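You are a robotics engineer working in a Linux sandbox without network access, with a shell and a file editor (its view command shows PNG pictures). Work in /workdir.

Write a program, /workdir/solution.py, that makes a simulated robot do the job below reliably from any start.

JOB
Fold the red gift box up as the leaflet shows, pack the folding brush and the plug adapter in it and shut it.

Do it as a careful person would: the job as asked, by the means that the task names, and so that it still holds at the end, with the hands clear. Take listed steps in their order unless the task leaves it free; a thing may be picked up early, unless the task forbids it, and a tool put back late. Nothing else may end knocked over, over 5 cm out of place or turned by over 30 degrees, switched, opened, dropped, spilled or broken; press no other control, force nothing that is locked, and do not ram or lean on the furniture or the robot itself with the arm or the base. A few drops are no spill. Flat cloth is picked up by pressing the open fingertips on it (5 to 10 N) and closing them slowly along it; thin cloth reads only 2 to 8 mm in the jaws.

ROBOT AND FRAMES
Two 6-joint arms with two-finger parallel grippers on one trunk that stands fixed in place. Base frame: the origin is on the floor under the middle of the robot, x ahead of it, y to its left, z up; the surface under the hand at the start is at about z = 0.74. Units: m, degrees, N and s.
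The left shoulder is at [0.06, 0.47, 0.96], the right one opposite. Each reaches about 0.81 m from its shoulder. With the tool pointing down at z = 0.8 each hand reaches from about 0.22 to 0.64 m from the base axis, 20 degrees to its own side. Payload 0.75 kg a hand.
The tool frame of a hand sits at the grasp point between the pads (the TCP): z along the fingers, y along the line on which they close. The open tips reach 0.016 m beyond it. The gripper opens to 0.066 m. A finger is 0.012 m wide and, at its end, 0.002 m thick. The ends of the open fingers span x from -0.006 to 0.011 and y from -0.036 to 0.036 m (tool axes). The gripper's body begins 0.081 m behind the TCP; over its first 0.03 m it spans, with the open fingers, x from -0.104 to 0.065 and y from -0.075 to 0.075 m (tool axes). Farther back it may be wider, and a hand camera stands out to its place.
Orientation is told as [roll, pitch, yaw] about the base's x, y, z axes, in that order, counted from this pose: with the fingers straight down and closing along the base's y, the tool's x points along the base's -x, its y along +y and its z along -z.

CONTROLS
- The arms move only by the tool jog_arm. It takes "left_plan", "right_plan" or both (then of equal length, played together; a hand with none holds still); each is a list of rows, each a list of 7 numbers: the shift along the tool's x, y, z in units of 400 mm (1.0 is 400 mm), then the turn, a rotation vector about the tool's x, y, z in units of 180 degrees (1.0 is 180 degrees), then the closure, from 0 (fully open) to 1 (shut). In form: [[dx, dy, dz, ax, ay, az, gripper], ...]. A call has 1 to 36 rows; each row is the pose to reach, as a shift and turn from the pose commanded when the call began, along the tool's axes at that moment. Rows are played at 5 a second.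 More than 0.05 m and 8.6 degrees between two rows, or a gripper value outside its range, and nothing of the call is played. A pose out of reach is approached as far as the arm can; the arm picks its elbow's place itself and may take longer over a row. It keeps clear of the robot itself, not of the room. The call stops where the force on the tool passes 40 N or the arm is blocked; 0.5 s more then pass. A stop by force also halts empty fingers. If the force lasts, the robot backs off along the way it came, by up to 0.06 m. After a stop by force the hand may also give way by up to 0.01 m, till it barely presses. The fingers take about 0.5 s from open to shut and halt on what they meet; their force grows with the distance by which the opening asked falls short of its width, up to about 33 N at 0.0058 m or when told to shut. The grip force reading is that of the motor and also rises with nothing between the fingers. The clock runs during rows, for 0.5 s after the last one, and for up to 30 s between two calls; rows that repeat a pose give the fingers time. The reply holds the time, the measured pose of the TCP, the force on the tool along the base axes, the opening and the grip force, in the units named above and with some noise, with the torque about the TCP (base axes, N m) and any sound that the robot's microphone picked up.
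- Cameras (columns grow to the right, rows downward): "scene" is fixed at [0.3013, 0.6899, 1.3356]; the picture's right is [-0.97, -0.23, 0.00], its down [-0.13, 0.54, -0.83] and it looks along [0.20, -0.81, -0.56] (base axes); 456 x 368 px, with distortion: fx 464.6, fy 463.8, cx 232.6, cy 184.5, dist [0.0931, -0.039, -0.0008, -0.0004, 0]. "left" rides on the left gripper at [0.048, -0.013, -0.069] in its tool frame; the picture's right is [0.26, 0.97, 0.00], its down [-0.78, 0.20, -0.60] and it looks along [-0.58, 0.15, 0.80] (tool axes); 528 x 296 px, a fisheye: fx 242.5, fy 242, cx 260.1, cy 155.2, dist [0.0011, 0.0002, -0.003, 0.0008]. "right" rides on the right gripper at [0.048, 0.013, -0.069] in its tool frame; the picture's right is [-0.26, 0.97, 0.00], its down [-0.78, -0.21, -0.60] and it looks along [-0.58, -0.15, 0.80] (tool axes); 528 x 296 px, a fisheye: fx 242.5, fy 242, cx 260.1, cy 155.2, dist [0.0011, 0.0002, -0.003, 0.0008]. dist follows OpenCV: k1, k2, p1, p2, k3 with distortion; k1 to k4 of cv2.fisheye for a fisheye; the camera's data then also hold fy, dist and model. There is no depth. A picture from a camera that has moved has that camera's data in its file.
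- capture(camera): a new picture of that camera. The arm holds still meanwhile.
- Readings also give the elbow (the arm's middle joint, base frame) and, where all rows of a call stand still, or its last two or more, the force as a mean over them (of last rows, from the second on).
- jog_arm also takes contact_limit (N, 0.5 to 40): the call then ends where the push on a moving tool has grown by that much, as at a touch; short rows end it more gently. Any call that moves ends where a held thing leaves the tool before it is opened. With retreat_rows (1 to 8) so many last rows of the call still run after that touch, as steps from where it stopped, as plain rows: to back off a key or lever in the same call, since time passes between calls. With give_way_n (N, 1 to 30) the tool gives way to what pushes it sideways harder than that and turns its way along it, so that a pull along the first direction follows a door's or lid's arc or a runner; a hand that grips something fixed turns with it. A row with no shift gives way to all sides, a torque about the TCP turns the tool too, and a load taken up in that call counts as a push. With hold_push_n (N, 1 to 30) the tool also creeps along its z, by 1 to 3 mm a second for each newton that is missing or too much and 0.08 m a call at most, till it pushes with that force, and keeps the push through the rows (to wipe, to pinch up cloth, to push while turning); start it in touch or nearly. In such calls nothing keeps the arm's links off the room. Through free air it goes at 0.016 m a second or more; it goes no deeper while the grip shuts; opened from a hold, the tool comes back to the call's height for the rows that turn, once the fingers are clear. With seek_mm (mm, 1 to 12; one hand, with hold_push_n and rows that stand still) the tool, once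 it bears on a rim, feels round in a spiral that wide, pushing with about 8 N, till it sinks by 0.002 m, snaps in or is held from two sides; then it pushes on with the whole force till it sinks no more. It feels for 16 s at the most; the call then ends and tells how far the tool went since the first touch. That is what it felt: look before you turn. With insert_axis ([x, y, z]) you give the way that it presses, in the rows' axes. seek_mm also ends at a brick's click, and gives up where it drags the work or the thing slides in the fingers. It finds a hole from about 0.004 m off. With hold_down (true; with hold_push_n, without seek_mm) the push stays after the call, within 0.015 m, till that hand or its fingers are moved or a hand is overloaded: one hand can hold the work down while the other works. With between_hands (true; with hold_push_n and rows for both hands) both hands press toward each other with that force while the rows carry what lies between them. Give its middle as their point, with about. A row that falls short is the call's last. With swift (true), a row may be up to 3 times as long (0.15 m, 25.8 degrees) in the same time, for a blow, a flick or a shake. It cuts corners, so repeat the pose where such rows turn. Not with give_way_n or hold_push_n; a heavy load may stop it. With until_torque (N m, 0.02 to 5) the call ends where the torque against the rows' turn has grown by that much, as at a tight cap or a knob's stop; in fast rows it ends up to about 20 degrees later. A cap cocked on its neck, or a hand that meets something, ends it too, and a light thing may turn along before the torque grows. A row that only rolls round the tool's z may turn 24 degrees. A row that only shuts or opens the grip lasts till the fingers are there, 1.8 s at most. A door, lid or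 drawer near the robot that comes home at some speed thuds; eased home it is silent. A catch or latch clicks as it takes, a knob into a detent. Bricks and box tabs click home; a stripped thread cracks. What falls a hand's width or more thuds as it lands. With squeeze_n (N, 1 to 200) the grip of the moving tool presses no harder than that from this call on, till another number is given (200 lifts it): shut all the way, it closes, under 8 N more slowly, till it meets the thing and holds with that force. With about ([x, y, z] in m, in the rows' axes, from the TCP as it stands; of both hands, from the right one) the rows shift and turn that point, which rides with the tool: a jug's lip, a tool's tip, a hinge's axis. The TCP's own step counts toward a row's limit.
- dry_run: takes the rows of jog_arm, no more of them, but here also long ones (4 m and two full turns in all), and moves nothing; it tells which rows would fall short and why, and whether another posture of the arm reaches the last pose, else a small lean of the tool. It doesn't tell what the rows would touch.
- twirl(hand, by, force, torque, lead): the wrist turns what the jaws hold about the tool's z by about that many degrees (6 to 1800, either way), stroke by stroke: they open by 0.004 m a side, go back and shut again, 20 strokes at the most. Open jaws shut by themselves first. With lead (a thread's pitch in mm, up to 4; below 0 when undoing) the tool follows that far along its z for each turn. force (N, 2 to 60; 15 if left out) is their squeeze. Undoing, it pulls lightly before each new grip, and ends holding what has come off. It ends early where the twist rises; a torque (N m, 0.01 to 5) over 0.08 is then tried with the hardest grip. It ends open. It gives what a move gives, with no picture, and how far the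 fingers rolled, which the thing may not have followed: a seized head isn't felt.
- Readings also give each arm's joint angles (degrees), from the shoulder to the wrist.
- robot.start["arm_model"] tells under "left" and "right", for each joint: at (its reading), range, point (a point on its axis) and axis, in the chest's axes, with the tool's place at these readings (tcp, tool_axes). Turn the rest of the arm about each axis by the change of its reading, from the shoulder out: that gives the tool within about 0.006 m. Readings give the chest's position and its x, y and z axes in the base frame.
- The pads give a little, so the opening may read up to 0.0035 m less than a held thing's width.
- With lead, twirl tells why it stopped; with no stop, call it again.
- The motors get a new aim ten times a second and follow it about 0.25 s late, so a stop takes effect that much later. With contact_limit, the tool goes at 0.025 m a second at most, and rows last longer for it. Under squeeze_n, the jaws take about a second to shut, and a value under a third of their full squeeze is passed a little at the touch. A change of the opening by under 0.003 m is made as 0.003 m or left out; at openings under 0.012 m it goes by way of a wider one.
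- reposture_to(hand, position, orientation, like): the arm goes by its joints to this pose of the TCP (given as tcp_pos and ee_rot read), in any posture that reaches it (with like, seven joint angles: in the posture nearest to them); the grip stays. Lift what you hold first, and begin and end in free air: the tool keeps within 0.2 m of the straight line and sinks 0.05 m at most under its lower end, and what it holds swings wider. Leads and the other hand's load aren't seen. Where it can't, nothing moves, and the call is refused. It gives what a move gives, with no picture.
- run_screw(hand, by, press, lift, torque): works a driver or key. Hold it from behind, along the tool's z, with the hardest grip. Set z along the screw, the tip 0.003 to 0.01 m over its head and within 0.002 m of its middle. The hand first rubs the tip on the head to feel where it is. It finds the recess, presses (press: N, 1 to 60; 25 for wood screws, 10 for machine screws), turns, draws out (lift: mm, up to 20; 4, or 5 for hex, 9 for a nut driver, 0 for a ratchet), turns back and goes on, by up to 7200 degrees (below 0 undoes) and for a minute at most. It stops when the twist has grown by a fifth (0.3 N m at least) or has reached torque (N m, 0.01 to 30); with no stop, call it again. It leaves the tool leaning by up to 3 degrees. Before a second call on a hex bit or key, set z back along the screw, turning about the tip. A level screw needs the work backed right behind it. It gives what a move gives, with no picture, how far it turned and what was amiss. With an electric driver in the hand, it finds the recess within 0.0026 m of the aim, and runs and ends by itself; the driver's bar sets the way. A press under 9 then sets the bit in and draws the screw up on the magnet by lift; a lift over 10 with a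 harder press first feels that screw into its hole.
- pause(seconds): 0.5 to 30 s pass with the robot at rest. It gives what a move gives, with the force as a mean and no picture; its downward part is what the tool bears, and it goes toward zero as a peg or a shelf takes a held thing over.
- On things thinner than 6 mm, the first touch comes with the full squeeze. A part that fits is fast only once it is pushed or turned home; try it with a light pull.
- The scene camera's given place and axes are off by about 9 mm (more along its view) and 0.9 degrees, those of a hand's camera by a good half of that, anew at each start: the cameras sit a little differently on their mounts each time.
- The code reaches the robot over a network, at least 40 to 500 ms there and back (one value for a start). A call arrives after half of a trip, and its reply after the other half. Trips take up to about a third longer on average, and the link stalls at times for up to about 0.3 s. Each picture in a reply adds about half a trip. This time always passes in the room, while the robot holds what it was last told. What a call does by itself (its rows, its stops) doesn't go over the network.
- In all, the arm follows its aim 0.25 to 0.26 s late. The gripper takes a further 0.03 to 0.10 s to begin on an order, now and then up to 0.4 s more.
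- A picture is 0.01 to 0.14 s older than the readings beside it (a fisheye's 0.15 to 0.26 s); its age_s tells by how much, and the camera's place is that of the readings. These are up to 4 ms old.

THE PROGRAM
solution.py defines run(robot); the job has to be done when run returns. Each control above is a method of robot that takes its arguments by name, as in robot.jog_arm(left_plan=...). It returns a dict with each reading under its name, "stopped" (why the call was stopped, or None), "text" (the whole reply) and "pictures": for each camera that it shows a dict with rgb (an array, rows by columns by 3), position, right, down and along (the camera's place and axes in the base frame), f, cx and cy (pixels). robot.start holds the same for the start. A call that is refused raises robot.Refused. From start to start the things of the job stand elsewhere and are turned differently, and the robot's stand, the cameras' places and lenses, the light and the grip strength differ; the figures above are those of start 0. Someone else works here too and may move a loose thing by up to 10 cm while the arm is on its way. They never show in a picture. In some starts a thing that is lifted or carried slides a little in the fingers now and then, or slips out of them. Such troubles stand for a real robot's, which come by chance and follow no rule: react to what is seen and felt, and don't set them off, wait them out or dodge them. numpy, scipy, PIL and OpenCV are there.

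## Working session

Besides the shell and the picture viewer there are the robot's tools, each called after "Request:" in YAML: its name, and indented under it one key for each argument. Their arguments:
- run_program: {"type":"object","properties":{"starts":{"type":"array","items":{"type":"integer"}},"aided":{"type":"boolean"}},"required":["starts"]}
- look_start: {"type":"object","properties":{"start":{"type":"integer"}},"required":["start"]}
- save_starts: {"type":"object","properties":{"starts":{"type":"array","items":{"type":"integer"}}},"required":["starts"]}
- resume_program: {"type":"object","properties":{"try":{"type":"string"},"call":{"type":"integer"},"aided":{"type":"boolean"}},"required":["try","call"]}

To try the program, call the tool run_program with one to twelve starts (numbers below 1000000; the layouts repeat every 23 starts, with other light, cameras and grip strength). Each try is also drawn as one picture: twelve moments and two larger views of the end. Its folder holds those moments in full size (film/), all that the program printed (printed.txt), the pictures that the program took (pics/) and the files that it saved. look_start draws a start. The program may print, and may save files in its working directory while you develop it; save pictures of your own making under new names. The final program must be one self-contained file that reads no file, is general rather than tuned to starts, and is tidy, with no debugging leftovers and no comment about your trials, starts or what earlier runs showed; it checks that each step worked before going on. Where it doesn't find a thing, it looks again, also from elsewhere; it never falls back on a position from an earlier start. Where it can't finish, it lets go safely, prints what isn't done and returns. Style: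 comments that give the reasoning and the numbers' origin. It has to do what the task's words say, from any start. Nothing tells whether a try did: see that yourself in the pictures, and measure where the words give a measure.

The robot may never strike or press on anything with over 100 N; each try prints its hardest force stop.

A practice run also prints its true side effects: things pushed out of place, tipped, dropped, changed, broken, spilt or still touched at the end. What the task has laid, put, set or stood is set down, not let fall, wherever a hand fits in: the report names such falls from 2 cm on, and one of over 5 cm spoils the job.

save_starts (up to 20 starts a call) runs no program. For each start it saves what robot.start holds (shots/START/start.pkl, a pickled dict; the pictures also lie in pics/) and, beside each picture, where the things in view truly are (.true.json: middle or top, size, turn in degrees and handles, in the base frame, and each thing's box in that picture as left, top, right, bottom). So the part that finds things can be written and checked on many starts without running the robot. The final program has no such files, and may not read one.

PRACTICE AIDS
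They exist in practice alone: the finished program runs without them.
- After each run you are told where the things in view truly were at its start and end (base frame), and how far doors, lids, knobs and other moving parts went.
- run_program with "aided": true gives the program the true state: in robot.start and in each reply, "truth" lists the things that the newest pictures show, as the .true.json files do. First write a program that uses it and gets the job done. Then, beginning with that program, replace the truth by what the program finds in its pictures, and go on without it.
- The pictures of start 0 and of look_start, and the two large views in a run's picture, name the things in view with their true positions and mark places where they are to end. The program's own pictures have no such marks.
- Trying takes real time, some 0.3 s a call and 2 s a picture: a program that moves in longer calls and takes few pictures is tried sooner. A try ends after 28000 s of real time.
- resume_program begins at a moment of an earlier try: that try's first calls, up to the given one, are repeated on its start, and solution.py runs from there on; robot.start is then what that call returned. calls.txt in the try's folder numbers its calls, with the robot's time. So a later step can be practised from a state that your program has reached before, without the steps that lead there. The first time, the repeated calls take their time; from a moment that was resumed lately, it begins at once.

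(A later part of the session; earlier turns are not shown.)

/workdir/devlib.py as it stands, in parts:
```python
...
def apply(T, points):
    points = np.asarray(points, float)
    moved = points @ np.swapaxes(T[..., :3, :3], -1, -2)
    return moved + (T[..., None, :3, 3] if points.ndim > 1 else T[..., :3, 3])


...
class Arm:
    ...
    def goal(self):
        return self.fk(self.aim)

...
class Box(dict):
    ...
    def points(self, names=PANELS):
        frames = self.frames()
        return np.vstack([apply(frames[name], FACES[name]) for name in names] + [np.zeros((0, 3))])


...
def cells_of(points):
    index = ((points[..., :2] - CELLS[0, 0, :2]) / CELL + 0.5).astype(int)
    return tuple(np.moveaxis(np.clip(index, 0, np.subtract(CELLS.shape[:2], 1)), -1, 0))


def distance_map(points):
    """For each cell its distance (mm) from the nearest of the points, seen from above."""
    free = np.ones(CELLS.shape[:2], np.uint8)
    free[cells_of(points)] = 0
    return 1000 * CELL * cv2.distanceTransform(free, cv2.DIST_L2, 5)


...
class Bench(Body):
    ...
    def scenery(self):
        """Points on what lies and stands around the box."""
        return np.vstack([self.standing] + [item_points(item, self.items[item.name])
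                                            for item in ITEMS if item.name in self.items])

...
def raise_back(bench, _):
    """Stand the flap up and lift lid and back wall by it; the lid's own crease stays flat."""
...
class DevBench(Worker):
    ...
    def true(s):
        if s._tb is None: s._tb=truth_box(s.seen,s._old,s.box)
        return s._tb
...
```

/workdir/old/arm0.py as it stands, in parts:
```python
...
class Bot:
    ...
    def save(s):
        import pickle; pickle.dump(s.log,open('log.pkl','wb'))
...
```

```bash
cd /workdir && sed -n '/^437 /,$p' runs/078_start8/dev.txt | sed 's/ R[BFS]E*=8[0-9]//g; s/ L[BFS]E*=8[0-9]//g' | cut -c1-170 | head -150
```

```text
437      r off 0,1,1 tips -2.1,-39.6,14.0 -2.1,-70.3,14.0 F 1,1,6 gap 30.7 (355 -110 0.8) rim=98 inner=56
438      r off 1,2,2 tips -1.7,-41.1,11.4 -1.9,-70.1,11.3 F -4,-5,6 gap 29.0 (356 -108 0.7) rim=98 inner=59
439      r off 2,3,2 tips -1.6,-44.1,11.5 -1.9,-70.3,11.2 F 4,5,-1 gap 26.2 (356 -107 0.8) rim=97 inner=63
440      r off 2,4,4 tips -1.7,-48.1,13.0 -1.8,-70.9,12.7 F 3,4,-0 gap 22.8 (356 -107 0.9) rim=90 inner=74
441      r off 2,4,4 tips -1.7,-51.0,13.1 -1.8,-70.2,12.9 F 4,5,-1 gap 19.2 (356 -107 0.9) rim=81 inner=86
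442      r off 2,3,4 tips -1.4,-55.1,13.0 -1.4,-70.2,12.9 F 3,5,-1 gap 15.1 (356 -108 0.9) rim=74 inner=98
443      r off 1,2,3 tips -1.8,-60.5,12.4 -1.8,-70.1,12.3 F 2,3,-0 gap 9.6 (355 -109 1.0) rim=69 inner=109
444      r off 1,1,3 tips -1.9,-61.9,12.3 -1.9,-70.3,12.2 F 3,4,1 gap 8.4 (356 -108 0.9) rim=70 inner=110
444   grip r off 1,1,3 tips -1.9,-61.9,12.3 -1.9,-70.3,12.2 F 3,4,1 gap 8.4 (356 -108 0.9) rim=70 inner=110
445      r off 1,1,4 tips -1.9,-61.6,12.0 -1.9,-70.0,11.9 F -1,-0,12 gap 8.4 (356 -108 0.9) rim=71 inner=109
446      r off 2,2,4 tips -1.7,-61.3,11.3 -1.7,-69.7,11.2 F -2,-1,20 gap 8.4 (356 -108 0.9) rim=76 inner=104
    447 NOTE heard: click, click
447      r off 2,1,5 tips -1.5,-61.4,10.9 -1.5,-69.8,10.8 F -1,0,25 gap 8.4 (356 -108 0.9)
448      r off -2,-3,-3 tips -5.7,-57.6,2.5 -5.8,-83.8,2.8 F -0,0,5 gap 26.2 (356 -108 0.9)
449      r off 1,-1,-1 tips -2.7,-55.1,79.9 -2.8,-81.5,80.0 F -0,-0,-3 gap 26.4 (356 -108 0.9)
455 look 0.002 0.002 (355 -109 0.4) rim=86 inner=103 | err -1 -0 -0.5 RFE-4 rim+5 inner+5
MARK s5 455 pics 78 wall 420 cpu 3 sim 983
== 5 press its tabs home
MARK s6 455 pics 78 wall 420 cpu 3 sim 983
== 6 raise the lid's wings
455 station L 
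458  glance l 0.000 -0.4 -1.3 0.1
459      l off -0,0,1 tips 144.4,199.4,2.4 78.9,200.1,3.9 F 1,-1,2 gap 65.5 (356 -108 0.9)
460      l off -1,1,-2 tips 143.6,200.3,-0.4 78.6,200.7,1.4 F -2,3,23 gap 65.0 (356 -108 0.9)
461      l off -2,1,-1 tips 137.0,199.8,-0.0 78.7,200.3,1.7 F 9,-3,13 gap 58.3 (353 -108 1.0)
462      l off -3,1,-1 tips 136.8,199.8,-0.0 78.5,200.3,1.7 F 9,-3,13 gap 58.3 (353 -108 1.0)
462   grip l off -3,1,-1 tips 136.8,199.8,-0.0 78.5,200.3,1.7 F 9,-3,13 gap 58.3 (353 -108 1.0)
462   anchor -3.1 0.9  err -2 -1 -0.5 
463      l off -7,1,-2 tips 132.7,200.2,20.5 79.1,200.6,2.3 F 8,-4,14 gap 56.6 (347 -107 1.4) RW=26
464      l off -18,-2,-21 tips 81.2,200.4,2.6 81.2,200.4,2.6 F 2,-1,6 gap 0.0 (349 -109 0.4) RW=11
465      l off 1,-1,2 tips 129.9,201.1,55.8 85.9,201.4,6.8 F -1,2,-2 gap 65.8 (347 -110 1.0) RW=11
466      l off 1,1,1 tips 154.0,202.1,82.1 97.2,202.6,48.8 F -1,1,-4 gap 65.8 (347 -110 1.1) RW=11
469  glance l 0.000 -6.0 -2.4 -0.0
470      l off -1,0,-1 tips 139.4,199.5,0.4 77.7,200.2,2.1 F -2,2,2 gap 61.7 (347 -110 1.0) RW=11
471      l off -1,0,-2 tips 139.8,199.3,-0.3 78.2,200.0,1.3 F 5,-3,24 gap 61.7 (347 -110 1.0) RW=11
472      l off -3,1,-2 tips 135.5,199.5,-0.2 77.4,200.0,1.7 F 8,-3,13 gap 58.1 (343 -109 1.3) RW=11
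473      l off -3,1,-2 tips 135.8,199.2,-0.2 78.0,199.9,1.7 F 7,-2,12 gap 57.8 (343 -109 1.4) RW=11
473   grip l off -3,1,-2 tips 135.8,199.2,-0.2 78.0,199.9,1.7 F 7,-2,12 gap 57.8 (343 -109 1.4) RW=11
473   anchor -5.9 1.0  err -4 -1 -0.9 
474      l off -7,1,-2 tips 131.5,199.2,19.2 79.6,199.7,2.0 F 8,-3,14 gap 54.7 (337 -109 1.6) RW=36
475      l off -6,1,-4 tips 121.1,197.7,36.3 89.6,198.4,3.2 F 0,4,21 gap 45.6 (334 -110 2.8) RW=52
476      l off 1,-0,2 tips 137.0,196.9,55.6 93.2,198.2,6.9 F -1,2,-2 gap 65.5 (334 -110 2.7) RW=26
477      l off 2,1,0 tips 162.0,197.2,81.2 105.5,199.3,48.1 F -1,1,-3 gap 65.5 (334 -110 2.8) RW=26
480  glance l 0.001 -7.2 0.4 1.6
481      l off 1,-0,0 tips 139.7,200.8,2.0 80.2,201.7,3.5 F 1,-0,1 gap 59.5 (334 -110 2.7) RW=26
482      l off 0,0,-2 tips 139.1,200.8,-0.5 79.6,201.7,1.0 F 6,-4,22 gap 59.5 (334 -110 2.7) RW=26
483      l off -4,1,-2 tips 129.6,200.7,-0.1 81.8,201.6,1.5 F 9,-4,12 gap 47.8 (331 -110 3.1) RW=28
484      l off -4,1,-2 tips 129.6,200.6,-0.1 81.9,201.5,1.5 F 8,-3,12 gap 47.8 (331 -110 3.2) RW=28
484   grip l off -4,1,-2 tips 129.6,200.6,-0.1 81.9,201.5,1.5 F 8,-3,12 gap 47.8 (331 -110 3.2) RW=28
484   anchor -2.3 0.5  err -1 1 -1.1 rim+5
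485      l off -6,2,-2 tips 125.0,200.7,15.4 85.9,201.4,2.1 F 8,-4,13 gap 41.3 (326 -110 3.9) RW=52
486      l off -5,-0,-4 tips 115.0,199.3,30.4 88.6,199.7,2.4 F 1,4,21 gap 38.4 (325 -111 4.1) RW=79
487      l off 0,1,-0 tips 132.5,198.6,53.6 88.3,199.8,4.6 F -0,0,-3 gap 66.0 (326 -108 3.5) RW=44
488      l off 2,1,1 tips 154.3,198.4,82.1 97.4,199.0,48.6 F -0,0,-3 gap 66.0 (327 -106 2.7) RW=44
492  glance l 0.002 -4.6 1.3 0.0
493      l off 1,-0,0 tips 135.0,198.2,3.4 84.1,198.9,3.3 F 2,-1,2 gap 50.9 (327 -106 2.7) RW=44
494      l off -0,0,-2 tips 134.1,199.2,1.3 83.2,199.8,1.3 F 4,-3,18 gap 50.9 (327 -106 2.7) RW=44
495      l off -0,1,-1 tips 120.7,199.6,1.6 82.8,199.8,1.5 F 3,-5,8 gap 37.9 (326 -106 2.6) RW=45
496      l off 0,1,-1 tips 111.1,199.6,1.6 84.0,199.8,1.6 F 5,-5,8 gap 27.1 (326 -106 2.7) RW=59
497      l off 1,1,-1 tips 103.1,199.6,1.6 83.9,199.7,1.6 F 5,-4,8 gap 19.2 (326 -106 2.7) RW=69
498      l off 0,1,-1 tips 92.7,199.8,1.6 83.8,199.9,1.6 F 6,-7,8 gap 8.9 (326 -106 2.7) RW=82
499      l off -2,1,-1 tips 90.0,199.3,1.9 87.8,199.4,1.9 F 1,-1,-0 gap 2.2 (324 -105 3.0) RW=88
499   grip l off -2,1,-1 tips 90.0,199.3,1.9 87.8,199.4,1.9 F 1,-1,-0 gap 2.2 (324 -105 3.0) RW=88
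499   anchor -2.2 1.4  err -1 -1 -0.9 RW-41
500      l off -2,-2,-0 tips 89.0,198.6,8.6 86.9,198.6,6.6 F 1,-2,6 gap 2.9 (322 -106 2.8) RW=126 UP2,1
501      l off 0,1,-0 tips 89.6,198.7,4.7 87.2,198.7,4.7 F -5,6,1 gap 2.4 (322 -103 2.5) RW=89
502      l off 0,0,-0 tips 132.1,198.0,4.6 81.9,197.9,4.8 F -6,6,1 gap 50.2 (322 -103 2.6) RW=73
503      l off 2,1,-0 tips 133.5,197.9,67.9 83.3,198.2,67.8 F -1,0,-3 gap 50.2 (322 -103 2.6) RW=73
509 look 0.003 0.003 (321 -104 2.0) rim=85 inner=102 RW=75 | err -0 -1 -0.6 rim+4 inner+4
512  glance r 0.004 0.5 -0.0 -0.2
513      r off 1,-0,1 tips 82.9,-2.2,15.8 102.8,-2.4,15.9 F 1,1,2 gap 19.9 (322 -103 2.6) RW=73
514      r off 1,-1,0 tips 90.9,-2.8,15.2 93.1,-2.8,15.2 F 0,0,2 gap 2.2 (322 -103 2.0) RW=73
514   grip r off 1,-1,0 tips 90.9,-2.8,15.2 93.1,-2.8,15.2 F 0,0,2 gap 2.2 (322 -103 2.0) RW=73
515      r off 1,-0,0 tips 91.1,-3.3,15.4 93.3,-3.3,15.4 F -7,-5,1 gap 2.2 (356 -108 -9.0) RW=73
516      r off 1,0,0 tips 82.6,-2.9,15.2 102.8,-3.2,15.2 F -6,-6,1 gap 20.2 (356 -108 -9.1) RW=73
517      r off 1,-1,-0 tips 82.9,-3.9,72.7 103.1,-4.3,72.7 F -0,-1,-2 gap 20.2 (356 -108 -9.1) RW=73
517  shifted (355 -110 -10.0) rim=85 inner=102 RW=74 | err -1 -2 -0.9 rim+4 inner+4
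517 station L 
520  glance l 0.000 2.2 0.3 1.0
521      l off -0,1,-0 tips -143.6,202.3,1.0 -77.7,201.8,2.6 F 0,0,2 gap 66.0 (356 -108 -9.1) RW~73
522      l off -0,1,-2 tips -143.5,202.1,-0.6 -77.7,201.7,1.3 F 2,0,23 gap 65.8 (356 -108 -9.1) RW~73
523      l off 1,1,-2 tips -133.5,202.2,-0.6 -77.6,201.7,1.0 F -8,3,21 gap 55.9 (356 -109 -9.2) RW~73
524      l off 2,1,-2 tips -133.3,202.5,-0.6 -77.4,202.0,1.0 F -7,2,21 gap 55.9 (356 -109 -9.1) RW~73
524   grip l off 2,1,-2 tips -133.3,202.5,-0.6 -77.4,202.0,1.0 F -7,2,21 gap 55.9 (356 -109 -9.1) RW~73
524   anchor 0.9 0.9  err 2 -0 0.1 rim+4 inner+4
525      l off 3,-1,-2 tips -129.8,202.1,18.5 -77.8,201.6,1.6 F -12,4,23 gap 54.7 (359 -110 -9.3) RW~73 LW=24
526      l off 5,-1,-2 tips -112.8,202.1,39.3 -77.1,201.7,2.7 F -11,4,20 gap 51.1 (361 -111 -9.1) RW~73 LW=56
527      l off -0,-0,1 tips -121.7,201.7,54.7 -77.5,201.8,5.6 F 6,-4,-3 gap 66.0 (356 -109 -9.2) RW~73 LW=29
528      l off 0,-1,1 tips -140.9,200.1,82.0 -83.8,199.8,48.9 F 6,-5,-2 gap 66.0 (352 -107 -9.0) RW~73 LW=29
531  glance l 0.000 -4.4 0.3 -0.0
532      l off 0,0,0 tips -137.8,201.4,1.9 -77.8,201.2,3.6 F 2,-0,2 gap 60.0 (352 -107 -9.0) RW~73 LW=29
533      l off -1,1,-2 tips -138.3,202.5,-0.4 -78.5,202.1,1.1 F 0,0,22 gap 59.8 (352 -107 -9.0) RW~73 LW=29
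534      l off 2,1,-2 tips -125.2,202.3,-0.3 -78.0,202.0,1.2 F -8,2,22 gap 47.3 (353 -107 -9.0) RW~73 LW=29
535      l off 2,1,-2 tips -125.5,202.2,-0.3 -78.2,201.9,1.2 F -8,2,22 gap 47.3 (353 -107 -9.1) RW~73 LW=29
535   grip l off 2,1,-2 tips -125.5,202.2,-0.3 -78.2,201.9,1.2 F -8,2,22 gap 47.3 (353 -107 -9.1) RW~73 LW=29
535   anchor -0.2 1.1  err 1 -0 0.0 rim+4 inner+4
536      l off 8,0,-5 tips -107.7,202.3,11.1 -78.5,202.1,1.7 F -7,1,20 gap 30.7 (353 -108 -9.1) RW=72 LW=74
537      l off 9,5,-17 tips -84.9,203.1,4.3 -82.7,203.2,2.2 F -6,2,4 gap 3.1 (348 -105 -10.3) RW=72 LW=129
538      l off -0,1,-0 tips -126.6,202.4,54.0 -82.4,203.7,5.0 F 6,-4,-3 gap 66.0 (350 -110 -10.7) RW=72 LW=73
539      l off -0,-0,-1 tips -135.1,200.9,80.1 -78.2,203.5,46.8 F 5,-5,-2 gap 66.0 (330 -109 -12.0) back=-2 lid=-4 RW=72 LW=73 UP56,21
543  glance l 0.087 0.0 0.0 -0.0
544      l off 0,0,-0 tips -125.5,202.2,2.9 -74.6,203.3,3.0 F 1,-2,2 gap 50.9 (340 -108 -10.5) RW=72 LW=73
545      l off -0,1,-2 tips -126.1,202.8,1.1 -75.0,203.8,1.2 F 0,-1,16 gap 51.1 (340 -108 -10.5) RW=72 LW=73
546      l off -0,0,-2 tips -111.2,202.8,1.2 -75.2,203.7,1.2 F -4,4,16 gap 36.0 (339 -108 -10.6) RW=72 LW=73
547      l off -1,1,-2 tips -101.3,203.5,1.3 -74.9,204.1,1.3 F -5,3,16 gap 26.4 (339 -108 -10.5) RW=72 LW=73
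548      l off -1,1,-2 tips -92.1,203.6,1.4 -75.1,204.0,1.4 F -4,3,17 gap 17.0 (338 -108 -10.6) RW=72 LW=79
549      l off -3,0,-2 tips -86.0,203.7,1.3 -75.0,203.9,1.3 F -5,5,19 gap 11.0 (338 -108 -10.5) RW=72 LW=92
550      l off -1,-1,-1 tips -86.7,203.2,1.6 -84.5,203.2,1.6 F -4,3,4 gap 2.2 (349 -109 -9.5) RW=72 LW=90
550   grip l off -1,-1,-1 tips -86.7,203.2,1.6 -84.5,203.2,1.6 F -4,3,4 gap 2.2 (349 -109 -9.5) RW=72 LW=90
550   anchor -1.1 -0.3  err 3 1 0.5 rim+4 LW-43 inner+4
552      l off 3,-2,2 tips -85.6,203.9,10.8 -83.5,203.9,8.8 F -4,2,6 gap 2.9 (355 -111 -8.7) RW=72 LW=124 UP3,2
553      l off 0,-0,-0 tips -86.3,203.7,4.9 -83.9,203.7,4.9 F 4,-5,-4 gap 2.4 (353 -110 -8.8) RW=72 LW=89
554      l off -0,-0,-0 tips -129.6,203.6,4.9 -79.9,203.3,5.0 F 4,-4,-3 gap 49.7 (352 -109 -9.0) RW~72 LW=73
555      l off -0,1,0 tips -129.4,204.8,68.0 -79.7,204.6,68.1 F -1,1,-4 gap 49.7 (352 -109 -9.0) RW~72 LW=73
561 look 0.003 0.003 (352 -110 -9.4) rim=85 inner=102 RW=73 LW=72 | err -0 -0 -0.4 rim+4
MARK s7 561 pics 90 wall 523 cpu 6 sim 1203
== 7 raise the flap and the back wall
564  glance r 0.000 0.5 0.2 0.2
565      r off 0,0,-0 tips 0.1,-49.7,14.9 0.1,-77.5,15.0 F 0,1,2 gap 27.8 (352 -109 -9.1) RW~72 LW=73
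566      r off 0,-0,-0 tips -0.3,-61.6,14.7 -0.3,-70.2,14.7 F -3,-4,1 gap 8.6 (353 -107 -8.9) RW~72 LW=73
567      r off 0,-0,-0 tips -0.2,-61.5,14.7 -0.2,-70.1,14.7 F -3,-5,1 gap 8.6 (353 -107 -8.9) RW~72 LW=73
567   grip r off 0,-0,-0 tips -0.2,-61.5,14.7 -0.2,-70.1,14.7 F -3,-5,1 gap 8.6 (353 -107 -8.9) RW~72 LW=73
    568 NOTE stopped in row 7 (right hand): the force on the tool passed its limit at 40 N (the readings are from after the stop); the commanded pose is now the measured 
568      r off 0,0,0 tips 0.5,-61.0,13.9 0.1,-70.3,14.6 F 1,1,3 gap 9.4 (349 -105 -9.8) RW~72 LW=73
Starting the step over: the arm was stopped: stopped in row 7 (right hand): the force on the tool passed its limit at 40 N (the readings are from after the stop); the com
569      r off 1,3,1 tips 1.8,-49.6,14.7 0.4,-74.7,16.3 F -0,-1,-2 gap 25.2 (349 -105 -9.8) RW~72 LW=73
570      r off 2,3,8 tips 4.2,-46.1,61.5 2.7,-71.2,62.7 F 1,-2,-4 gap 25.2 (349 -105 -9.9) RW~72 LW=73
575 look 0.003 0.003 (348 -106 -10.3) rim=85 inner=102 RW=73 LW=72 | err -1 -0 -0.3 rim+4
578  glance r 0.000 0.9 0.8 0.1
579      r off 0,1,0 tips -0.0,-48.8,15.4 -0.1,-76.6,15.4 F 0,1,3 gap 27.8 (349 -105 -9.9) RW~72 LW=73
580      r off 1,-3,-0 tips 0.3,-61.1,14.7 0.2,-69.7,14.8 F -3,-6,3 gap 8.6 (349 -105 -9.8) RW~72 LW=73
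581      r off 1,-3,-0 tips 0.3,-61.2,14.8 0.2,-69.8,14.8 F -3,-7,5 gap 8.6 (349 -105 -9.8) RW~72 LW=73
581   grip r off 1,-3,-0 tips 0.3,-61.2,14.8 0.2,-69.8,14.8 F -3,-7,5 gap 8.6 (349 -105 -9.8) RW~72 LW=73
    582 NOTE stopped in row 7 (right hand): the force on the tool passed its limit at 40 N (the readings are from after the stop); the commanded pose is now the measured 
582      r off 0,0,0 tips 0.7,-61.1,14.1 0.2,-70.5,14.7 F 2,1,4 gap 9.4 (347 -105 -10.2) RW~72 LW=73
Starting the step over: the arm was stopped: stopped in row 7 (right hand): the force on the tool passed its limit at 40 N (the readings are from after the stop); the com
583      r off -0,3,1 tips 1.2,-50.0,14.2 -0.4,-75.1,15.8 F -1,-2,-2 gap 25.2 (347 -105 -10.2) RW~72 LW=73
584      r off 2,4,7 tips 4.4,-45.3,61.0 2.9,-70.5,62.2 F -1,-0,-3 gap 25.2 (347 -105 -10.3) RW~72 LW=73
589 look 0.003 0.003 (347 -105 -10.5) rim=85 inner=102 RW=72 LW=72 | err -0 -0 -0.2 inner+4
592  glance r 0.000 0.8 0.9 0.1
593      r off 0,0,0 tips 0.5,-49.5,15.4 0.4,-76.9,15.4 F 0,1,2 gap 27.4 (347 -105 -10.3) RW~72 LW=73
594      r off 1,-3,-0 tips 0.4,-61.5,14.5 0.3,-69.9,14.6 F -2,-7,3 gap 8.4 (348 -105 -10.3) RW~72 LW=73
595      r off 1,-3,-0 tips 0.4,-61.5,14.5 0.3,-69.9,14.6 F -3,-8,4 gap 8.4 (348 -105 -10.3) RW~72 LW=73
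595   grip r off 1,-3,-0 tips 0.4,-61.5,14.5 0.3,-69.9,14.6 F -3,-8,4 gap 8.4 (348 -105 -10.3) RW~72 LW=73
    596 NOTE stopped in row 6 (right hand): the force on the tool passed its limit at 40 N (the readings are from after the stop); the commanded pose is now the measured 
596      r off 0,0,0 tips 0.9,-61.1,13.7 0.6,-70.2,14.4 F 1,2,4 gap 9.1 (344 -103 -11.1) RW~72 LW=73
Starting the step over: the arm was stopped: stopped in row 6 (right hand): the force on the tool passed its limit at 40 N (the readings are from after the stop); the com
597      r off 1,4,2 tips 2.3,-48.9,15.3 1.3,-73.8,16.8 F -1,-2,-2 gap 25.0 (344 -104 -11.0) RW~72 LW=73
598      r off 2,4,7 tips 4.2,-45.9,60.0 3.0,-70.8,61.2 F 0,-2,-4 gap 25.0 (344 -103 -11.1) RW~72 LW=73
603 look 0.002 0.002 (343 -104 -11.5) rim=85 inner=102 RW=72 LW=73 | err -1 -1 -0.4 inner+4
```

```bash
cd /workdir && ls runs/078_start8/film runs/078_start8/pics | tail -40; grep -n "^56[6-9]\|^ *56[6-9]" runs/078_start8/calls.txt | cut -c1-250; cat src/room.py
```

```text
566_left.json
566_left.png
567_right.json
567_right.png
570_right.json
570_right.png
578_left.json
578_left.png
589_left.json
589_left.png
602_left.json
602_left.png
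619_left.json
619_left.png
620_right.json
620_right.png
623_right.json
623_right.png
634_left.json
634_left.png
635_right.json
635_right.png
638_right.json
638_right.png
648_left.json
648_left.png
649_right.json
649_right.png
652_right.json
652_right.png
662_left.json
662_left.png
663_right.json
663_right.png
667_right.json
667_right.png
677_left.json
677_left.png
678_right.json
678_right.png
566:566 1213.5 s jog_arm
567:567 1215.3 s jog_arm
568:568 1217.4 s jog_arm
569:569 1219.4 s jog_arm


# ---------------------------------------------------------------- the room

# The table seen from above, in cells of 4 mm.
CELL = 0.004
CELLS = np.stack(np.meshgrid(np.arange(0, 0.9, CELL), np.arange(-0.7, 0.7, CELL), TABLE, indexing="ij"), -1)[:, :, 0]


def mean_seen(values, extra=1e-6):
    """Mean over the views that saw something; `extra` more views are taken to have seen nothing there."""
    return np.nansum(values, 0) / (np.isfinite(values).sum(0) + extra)


def brightness(view):
    return np.log(view.rgb[..., 1:].mean(2) + 10)


def greenness(view):
    """0.1 to 0.25 on the green mat, over 0.45 on the brush, about 0 or less on the rest."""
    green = (view.rgb[..., 1] - view.rgb[..., 0]) / (view.rgb[..., 1] + 25)
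    # The lightest things, table and paper, are white: what they show is the camera's cast.
    light = view.rgb.min(2)
    return green - np.clip(np.median(green[light >= np.percentile(light, 90)]), -0.1, 0.1)


def table_edge(views, box):
    """y of the table's right edge: the sharpest straight fall in brightness on that side of the box."""
    light = np.array([view.at(brightness(view), CELLS) for view in views])
    falls = mean_seen(light[:, :, 2:] - light[:, :, :-2], 0.3)[int(0.25 / CELL):int(0.72 / CELL)]
    y = CELLS[0, 1:-1, 1]
    return y[np.argmax(np.median(falls, 0) * (y < box["y"] / 1000 - 0.05))]


def neighbour_heights(views):
    """Heights of what stands on the green mat next door: its cells that no picture shows green."""
    green = np.array([view.at(greenness(view), CELLS) for view in views])
    card = mean_seen([view.at(view.vote, CELLS) for view in views]) > 0.3
    mat = (green > 0.075) & (green < 0.35)
    mostly = mean_seen(np.where(np.isfinite(green), mat, np.nan)) > 0.5
    count, _, boxes, _ = cv2.connectedComponentsWithStats(cv2.morphologyEx(mostly.astype(np.uint8), cv2.MORPH_OPEN,
                                                                           np.ones((3, 3))))
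    heights = np.zeros(CELLS.shape[:2])
    boxes = boxes[1:][boxes[1:, 4] * CELL ** 2 > 0.004]
    if len(boxes):
        column, row = boxes[:, :2].min(0) + 3
        # The pegs along its side are under 0.055 m high; farther in stands a bowl of 0.11 m.
        heights[row:, column:] = 0.055
        heights[row + 15:, column + 32:] = 0.12
        bare = (mat.sum(0) >= 2) | mostly | card
        heights *= cv2.morphologyEx(np.uint8(~bare), cv2.MORPH_OPEN, np.ones((3, 3))) | (heights > 0.1)
    return heights


def cells_of(points):
    index = ((points[..., :2] - CELLS[0, 0, :2]) / CELL + 0.5).astype(int)
    return tuple(np.moveaxis(np.clip(index, 0, np.subtract(CELLS.shape[:2], 1)), -1, 0))


def distance_map(points):
    """For each cell its distance (mm) from the nearest of the points, seen from above."""
    free = np.ones(CELLS.shape[:2], np.uint8)
    free[cells_of(points)] = 0
    return 1000 * CELL * cv2.distanceTransform(free, cv2.DIST_L2, 5)


def standing_points(heights):
    """Points on the tops of what stands within the arms' reach, 12 mm apart."""
    tops = (CELLS + heights[..., None] * Z)[::3, ::3][heights[::3, ::3] > 0]
    return tops[(tops[:, 0] < 0.8) & (np.abs(tops[:, 1]) < 0.55)]
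```

View /workdir/runs/078_start8/film.png

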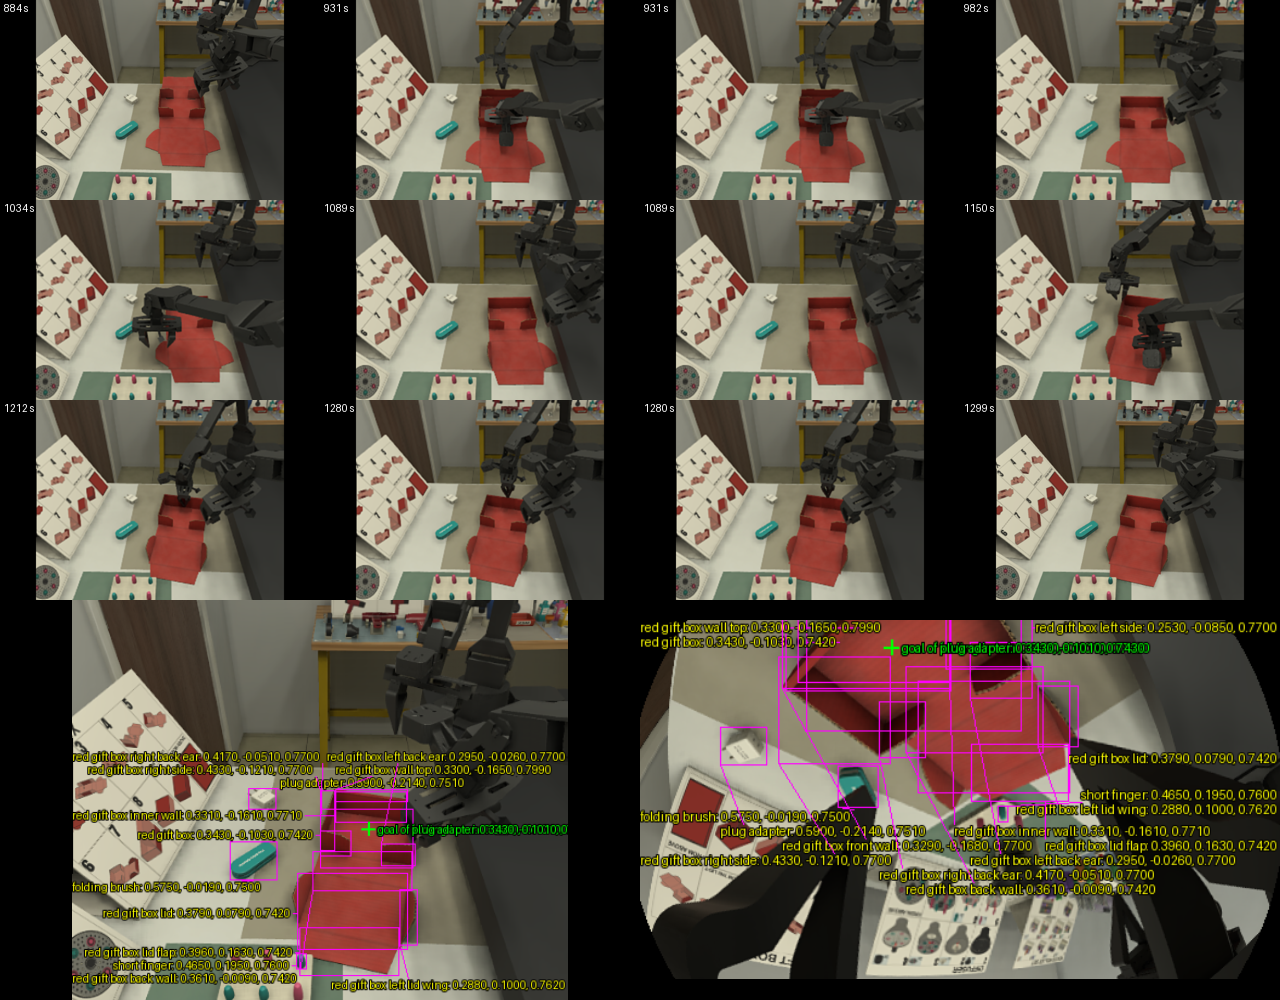

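```bash
cd /workdir && ls runs/078_start8/film; python3 - <<'E'
from PIL import Image
a=Image.open('runs/078_start8/pics/677_left.png'); b=Image.open('runs/078_start8/pics/678_right.png')
import glob
c=Image.open(sorted(glob.glob('runs/078_start8/film/*'))[-1])
print(c.size)
W=Image.new('RGB',(1400,760))
W.paste(a.resize((792,444)),(0,0)); W.paste(c.crop((100,220,400,368)).resize((600,296)),(800,0)); W.paste(b,(800,300))
W.crop((0,0,1400,600)).save('v/a.png')
E
```

```text
00_884s.png
01_931s.png
02_931s.png
03_982s.png
04_1034s.png
05_1089s.png
06_1089s.png
07_1150s.png
08_1212s.png
09_1280s.png
10_1280s.png
11_1299s.png
(640, 400)
```

View /workdir/v/a.png

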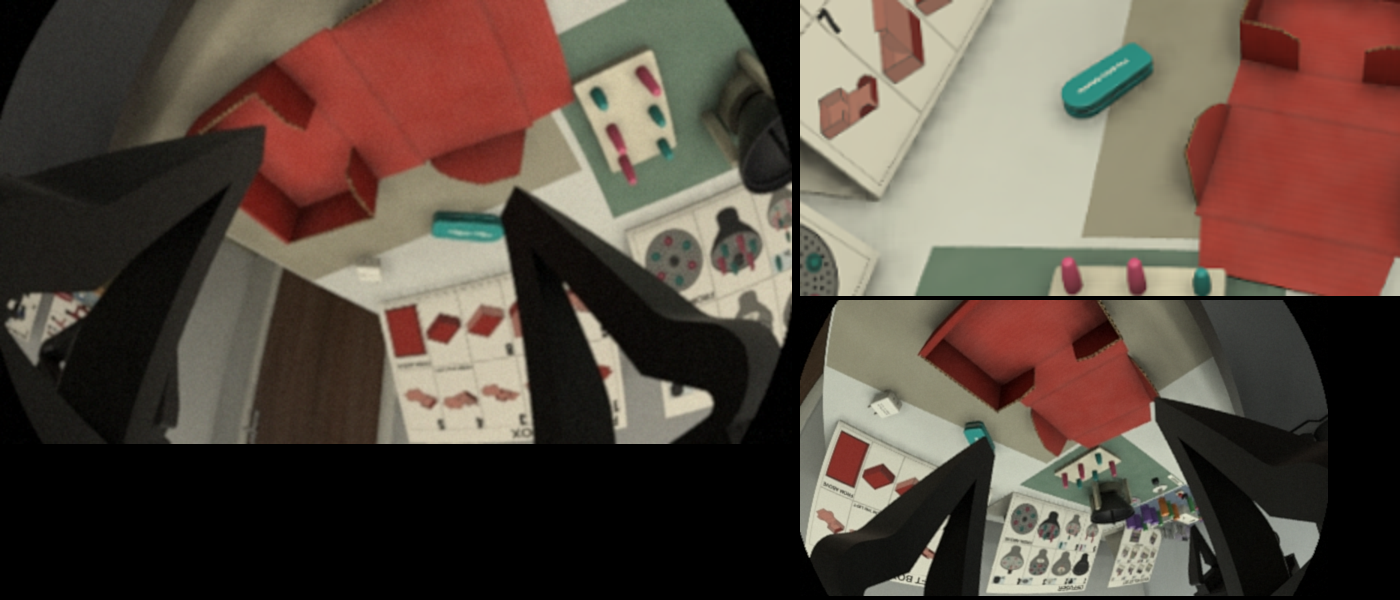

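```bash
cd /workdir && cat > t.py <<'E'
import pickle,sys
sys.dont_write_bytecode=True
import devlib
from devlib import *
b=pickle.load(open('runs/078_start8/ck_s7_561.pkl','rb'))
S=b.standing
m=(S[:,1]<0.24)&(S[:,0]<0.6)
import collections
for y in sorted(set(np.round(S[m,1]*1000))): 
    xs=np.round(S[m&(np.abs(S[:,1]*1000-y)<1),0]*1000); print(y,xs)
d=distance_map(b.scenery()); P=apply(b.box.pose,b.box.points()); print('margin',d[cells_of(P)].min(), P[d[cells_of(P)].argmin()]*1000)
class Stop(Exception): pass
def sb(goal,sc): print('goal',goal[:2,3]*1000,np.degrees(np.arctan2(goal[1,0],goal[0,0]))); raise Stop
b.shift_box=sb
try: raise_back(b,None)
except Stop: pass
E
python3 t.py; python3 - <<'E'
import json,glob
for s in (8,):
    for f in glob.glob(f'/workdir/shots/{s}/pics/*.true.json'):
        for t in json.load(open(f)) if isinstance(json.load(open(f)),list) else json.load(open(f))['things']:
            if 'red' not in t['name']: print(t['name'],t.get('centre'),t.get('size'))
E
```

```text
176.0 [540. 552. 564. 576.]
188.0 [456. 468. 480. 492. 504. 516. 528. 540. 552. 564. 576. 588.]
200.0 [456. 468. 480. 492. 504. 516. 528. 540. 552. 564. 576. 588.]
212.0 [456. 468. 492. 504. 516. 528. 540. 552. 564. 576. 588.]
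224.0 [456. 468. 492. 504. 516. 528. 540. 552. 564. 576. 588.]
236.0 [456. 468. 480. 492. 504. 516. 528. 540. 552. 564. 576. 588.]
margin 16.0 [454.4 172.4 741.5]
goal [295. -10.] -10.0
folding brush [0.575, -0.019, 0.75] [0.096, 0.041, 0.02]
plug adapter [0.59, -0.214, 0.751] [0.038, 0.064, 0.022]
short finger [0.465, 0.195, 0.76] [0.014, 0.014, 0.033]
folding brush [0.575, -0.019, 0.75] [0.096, 0.041, 0.02]
plug adapter [0.59, -0.214, 0.751] [0.038, 0.064, 0.022]
short finger [0.465, 0.195, 0.76] [0.014, 0.014, 0.033]
folding brush [0.575, -0.019, 0.75] [0.096, 0.041, 0.02]
plug adapter [0.59, -0.214, 0.751] [0.038, 0.064, 0.022]
short finger [0.465, 0.195, 0.76] [0.014, 0.014, 0.033]
```

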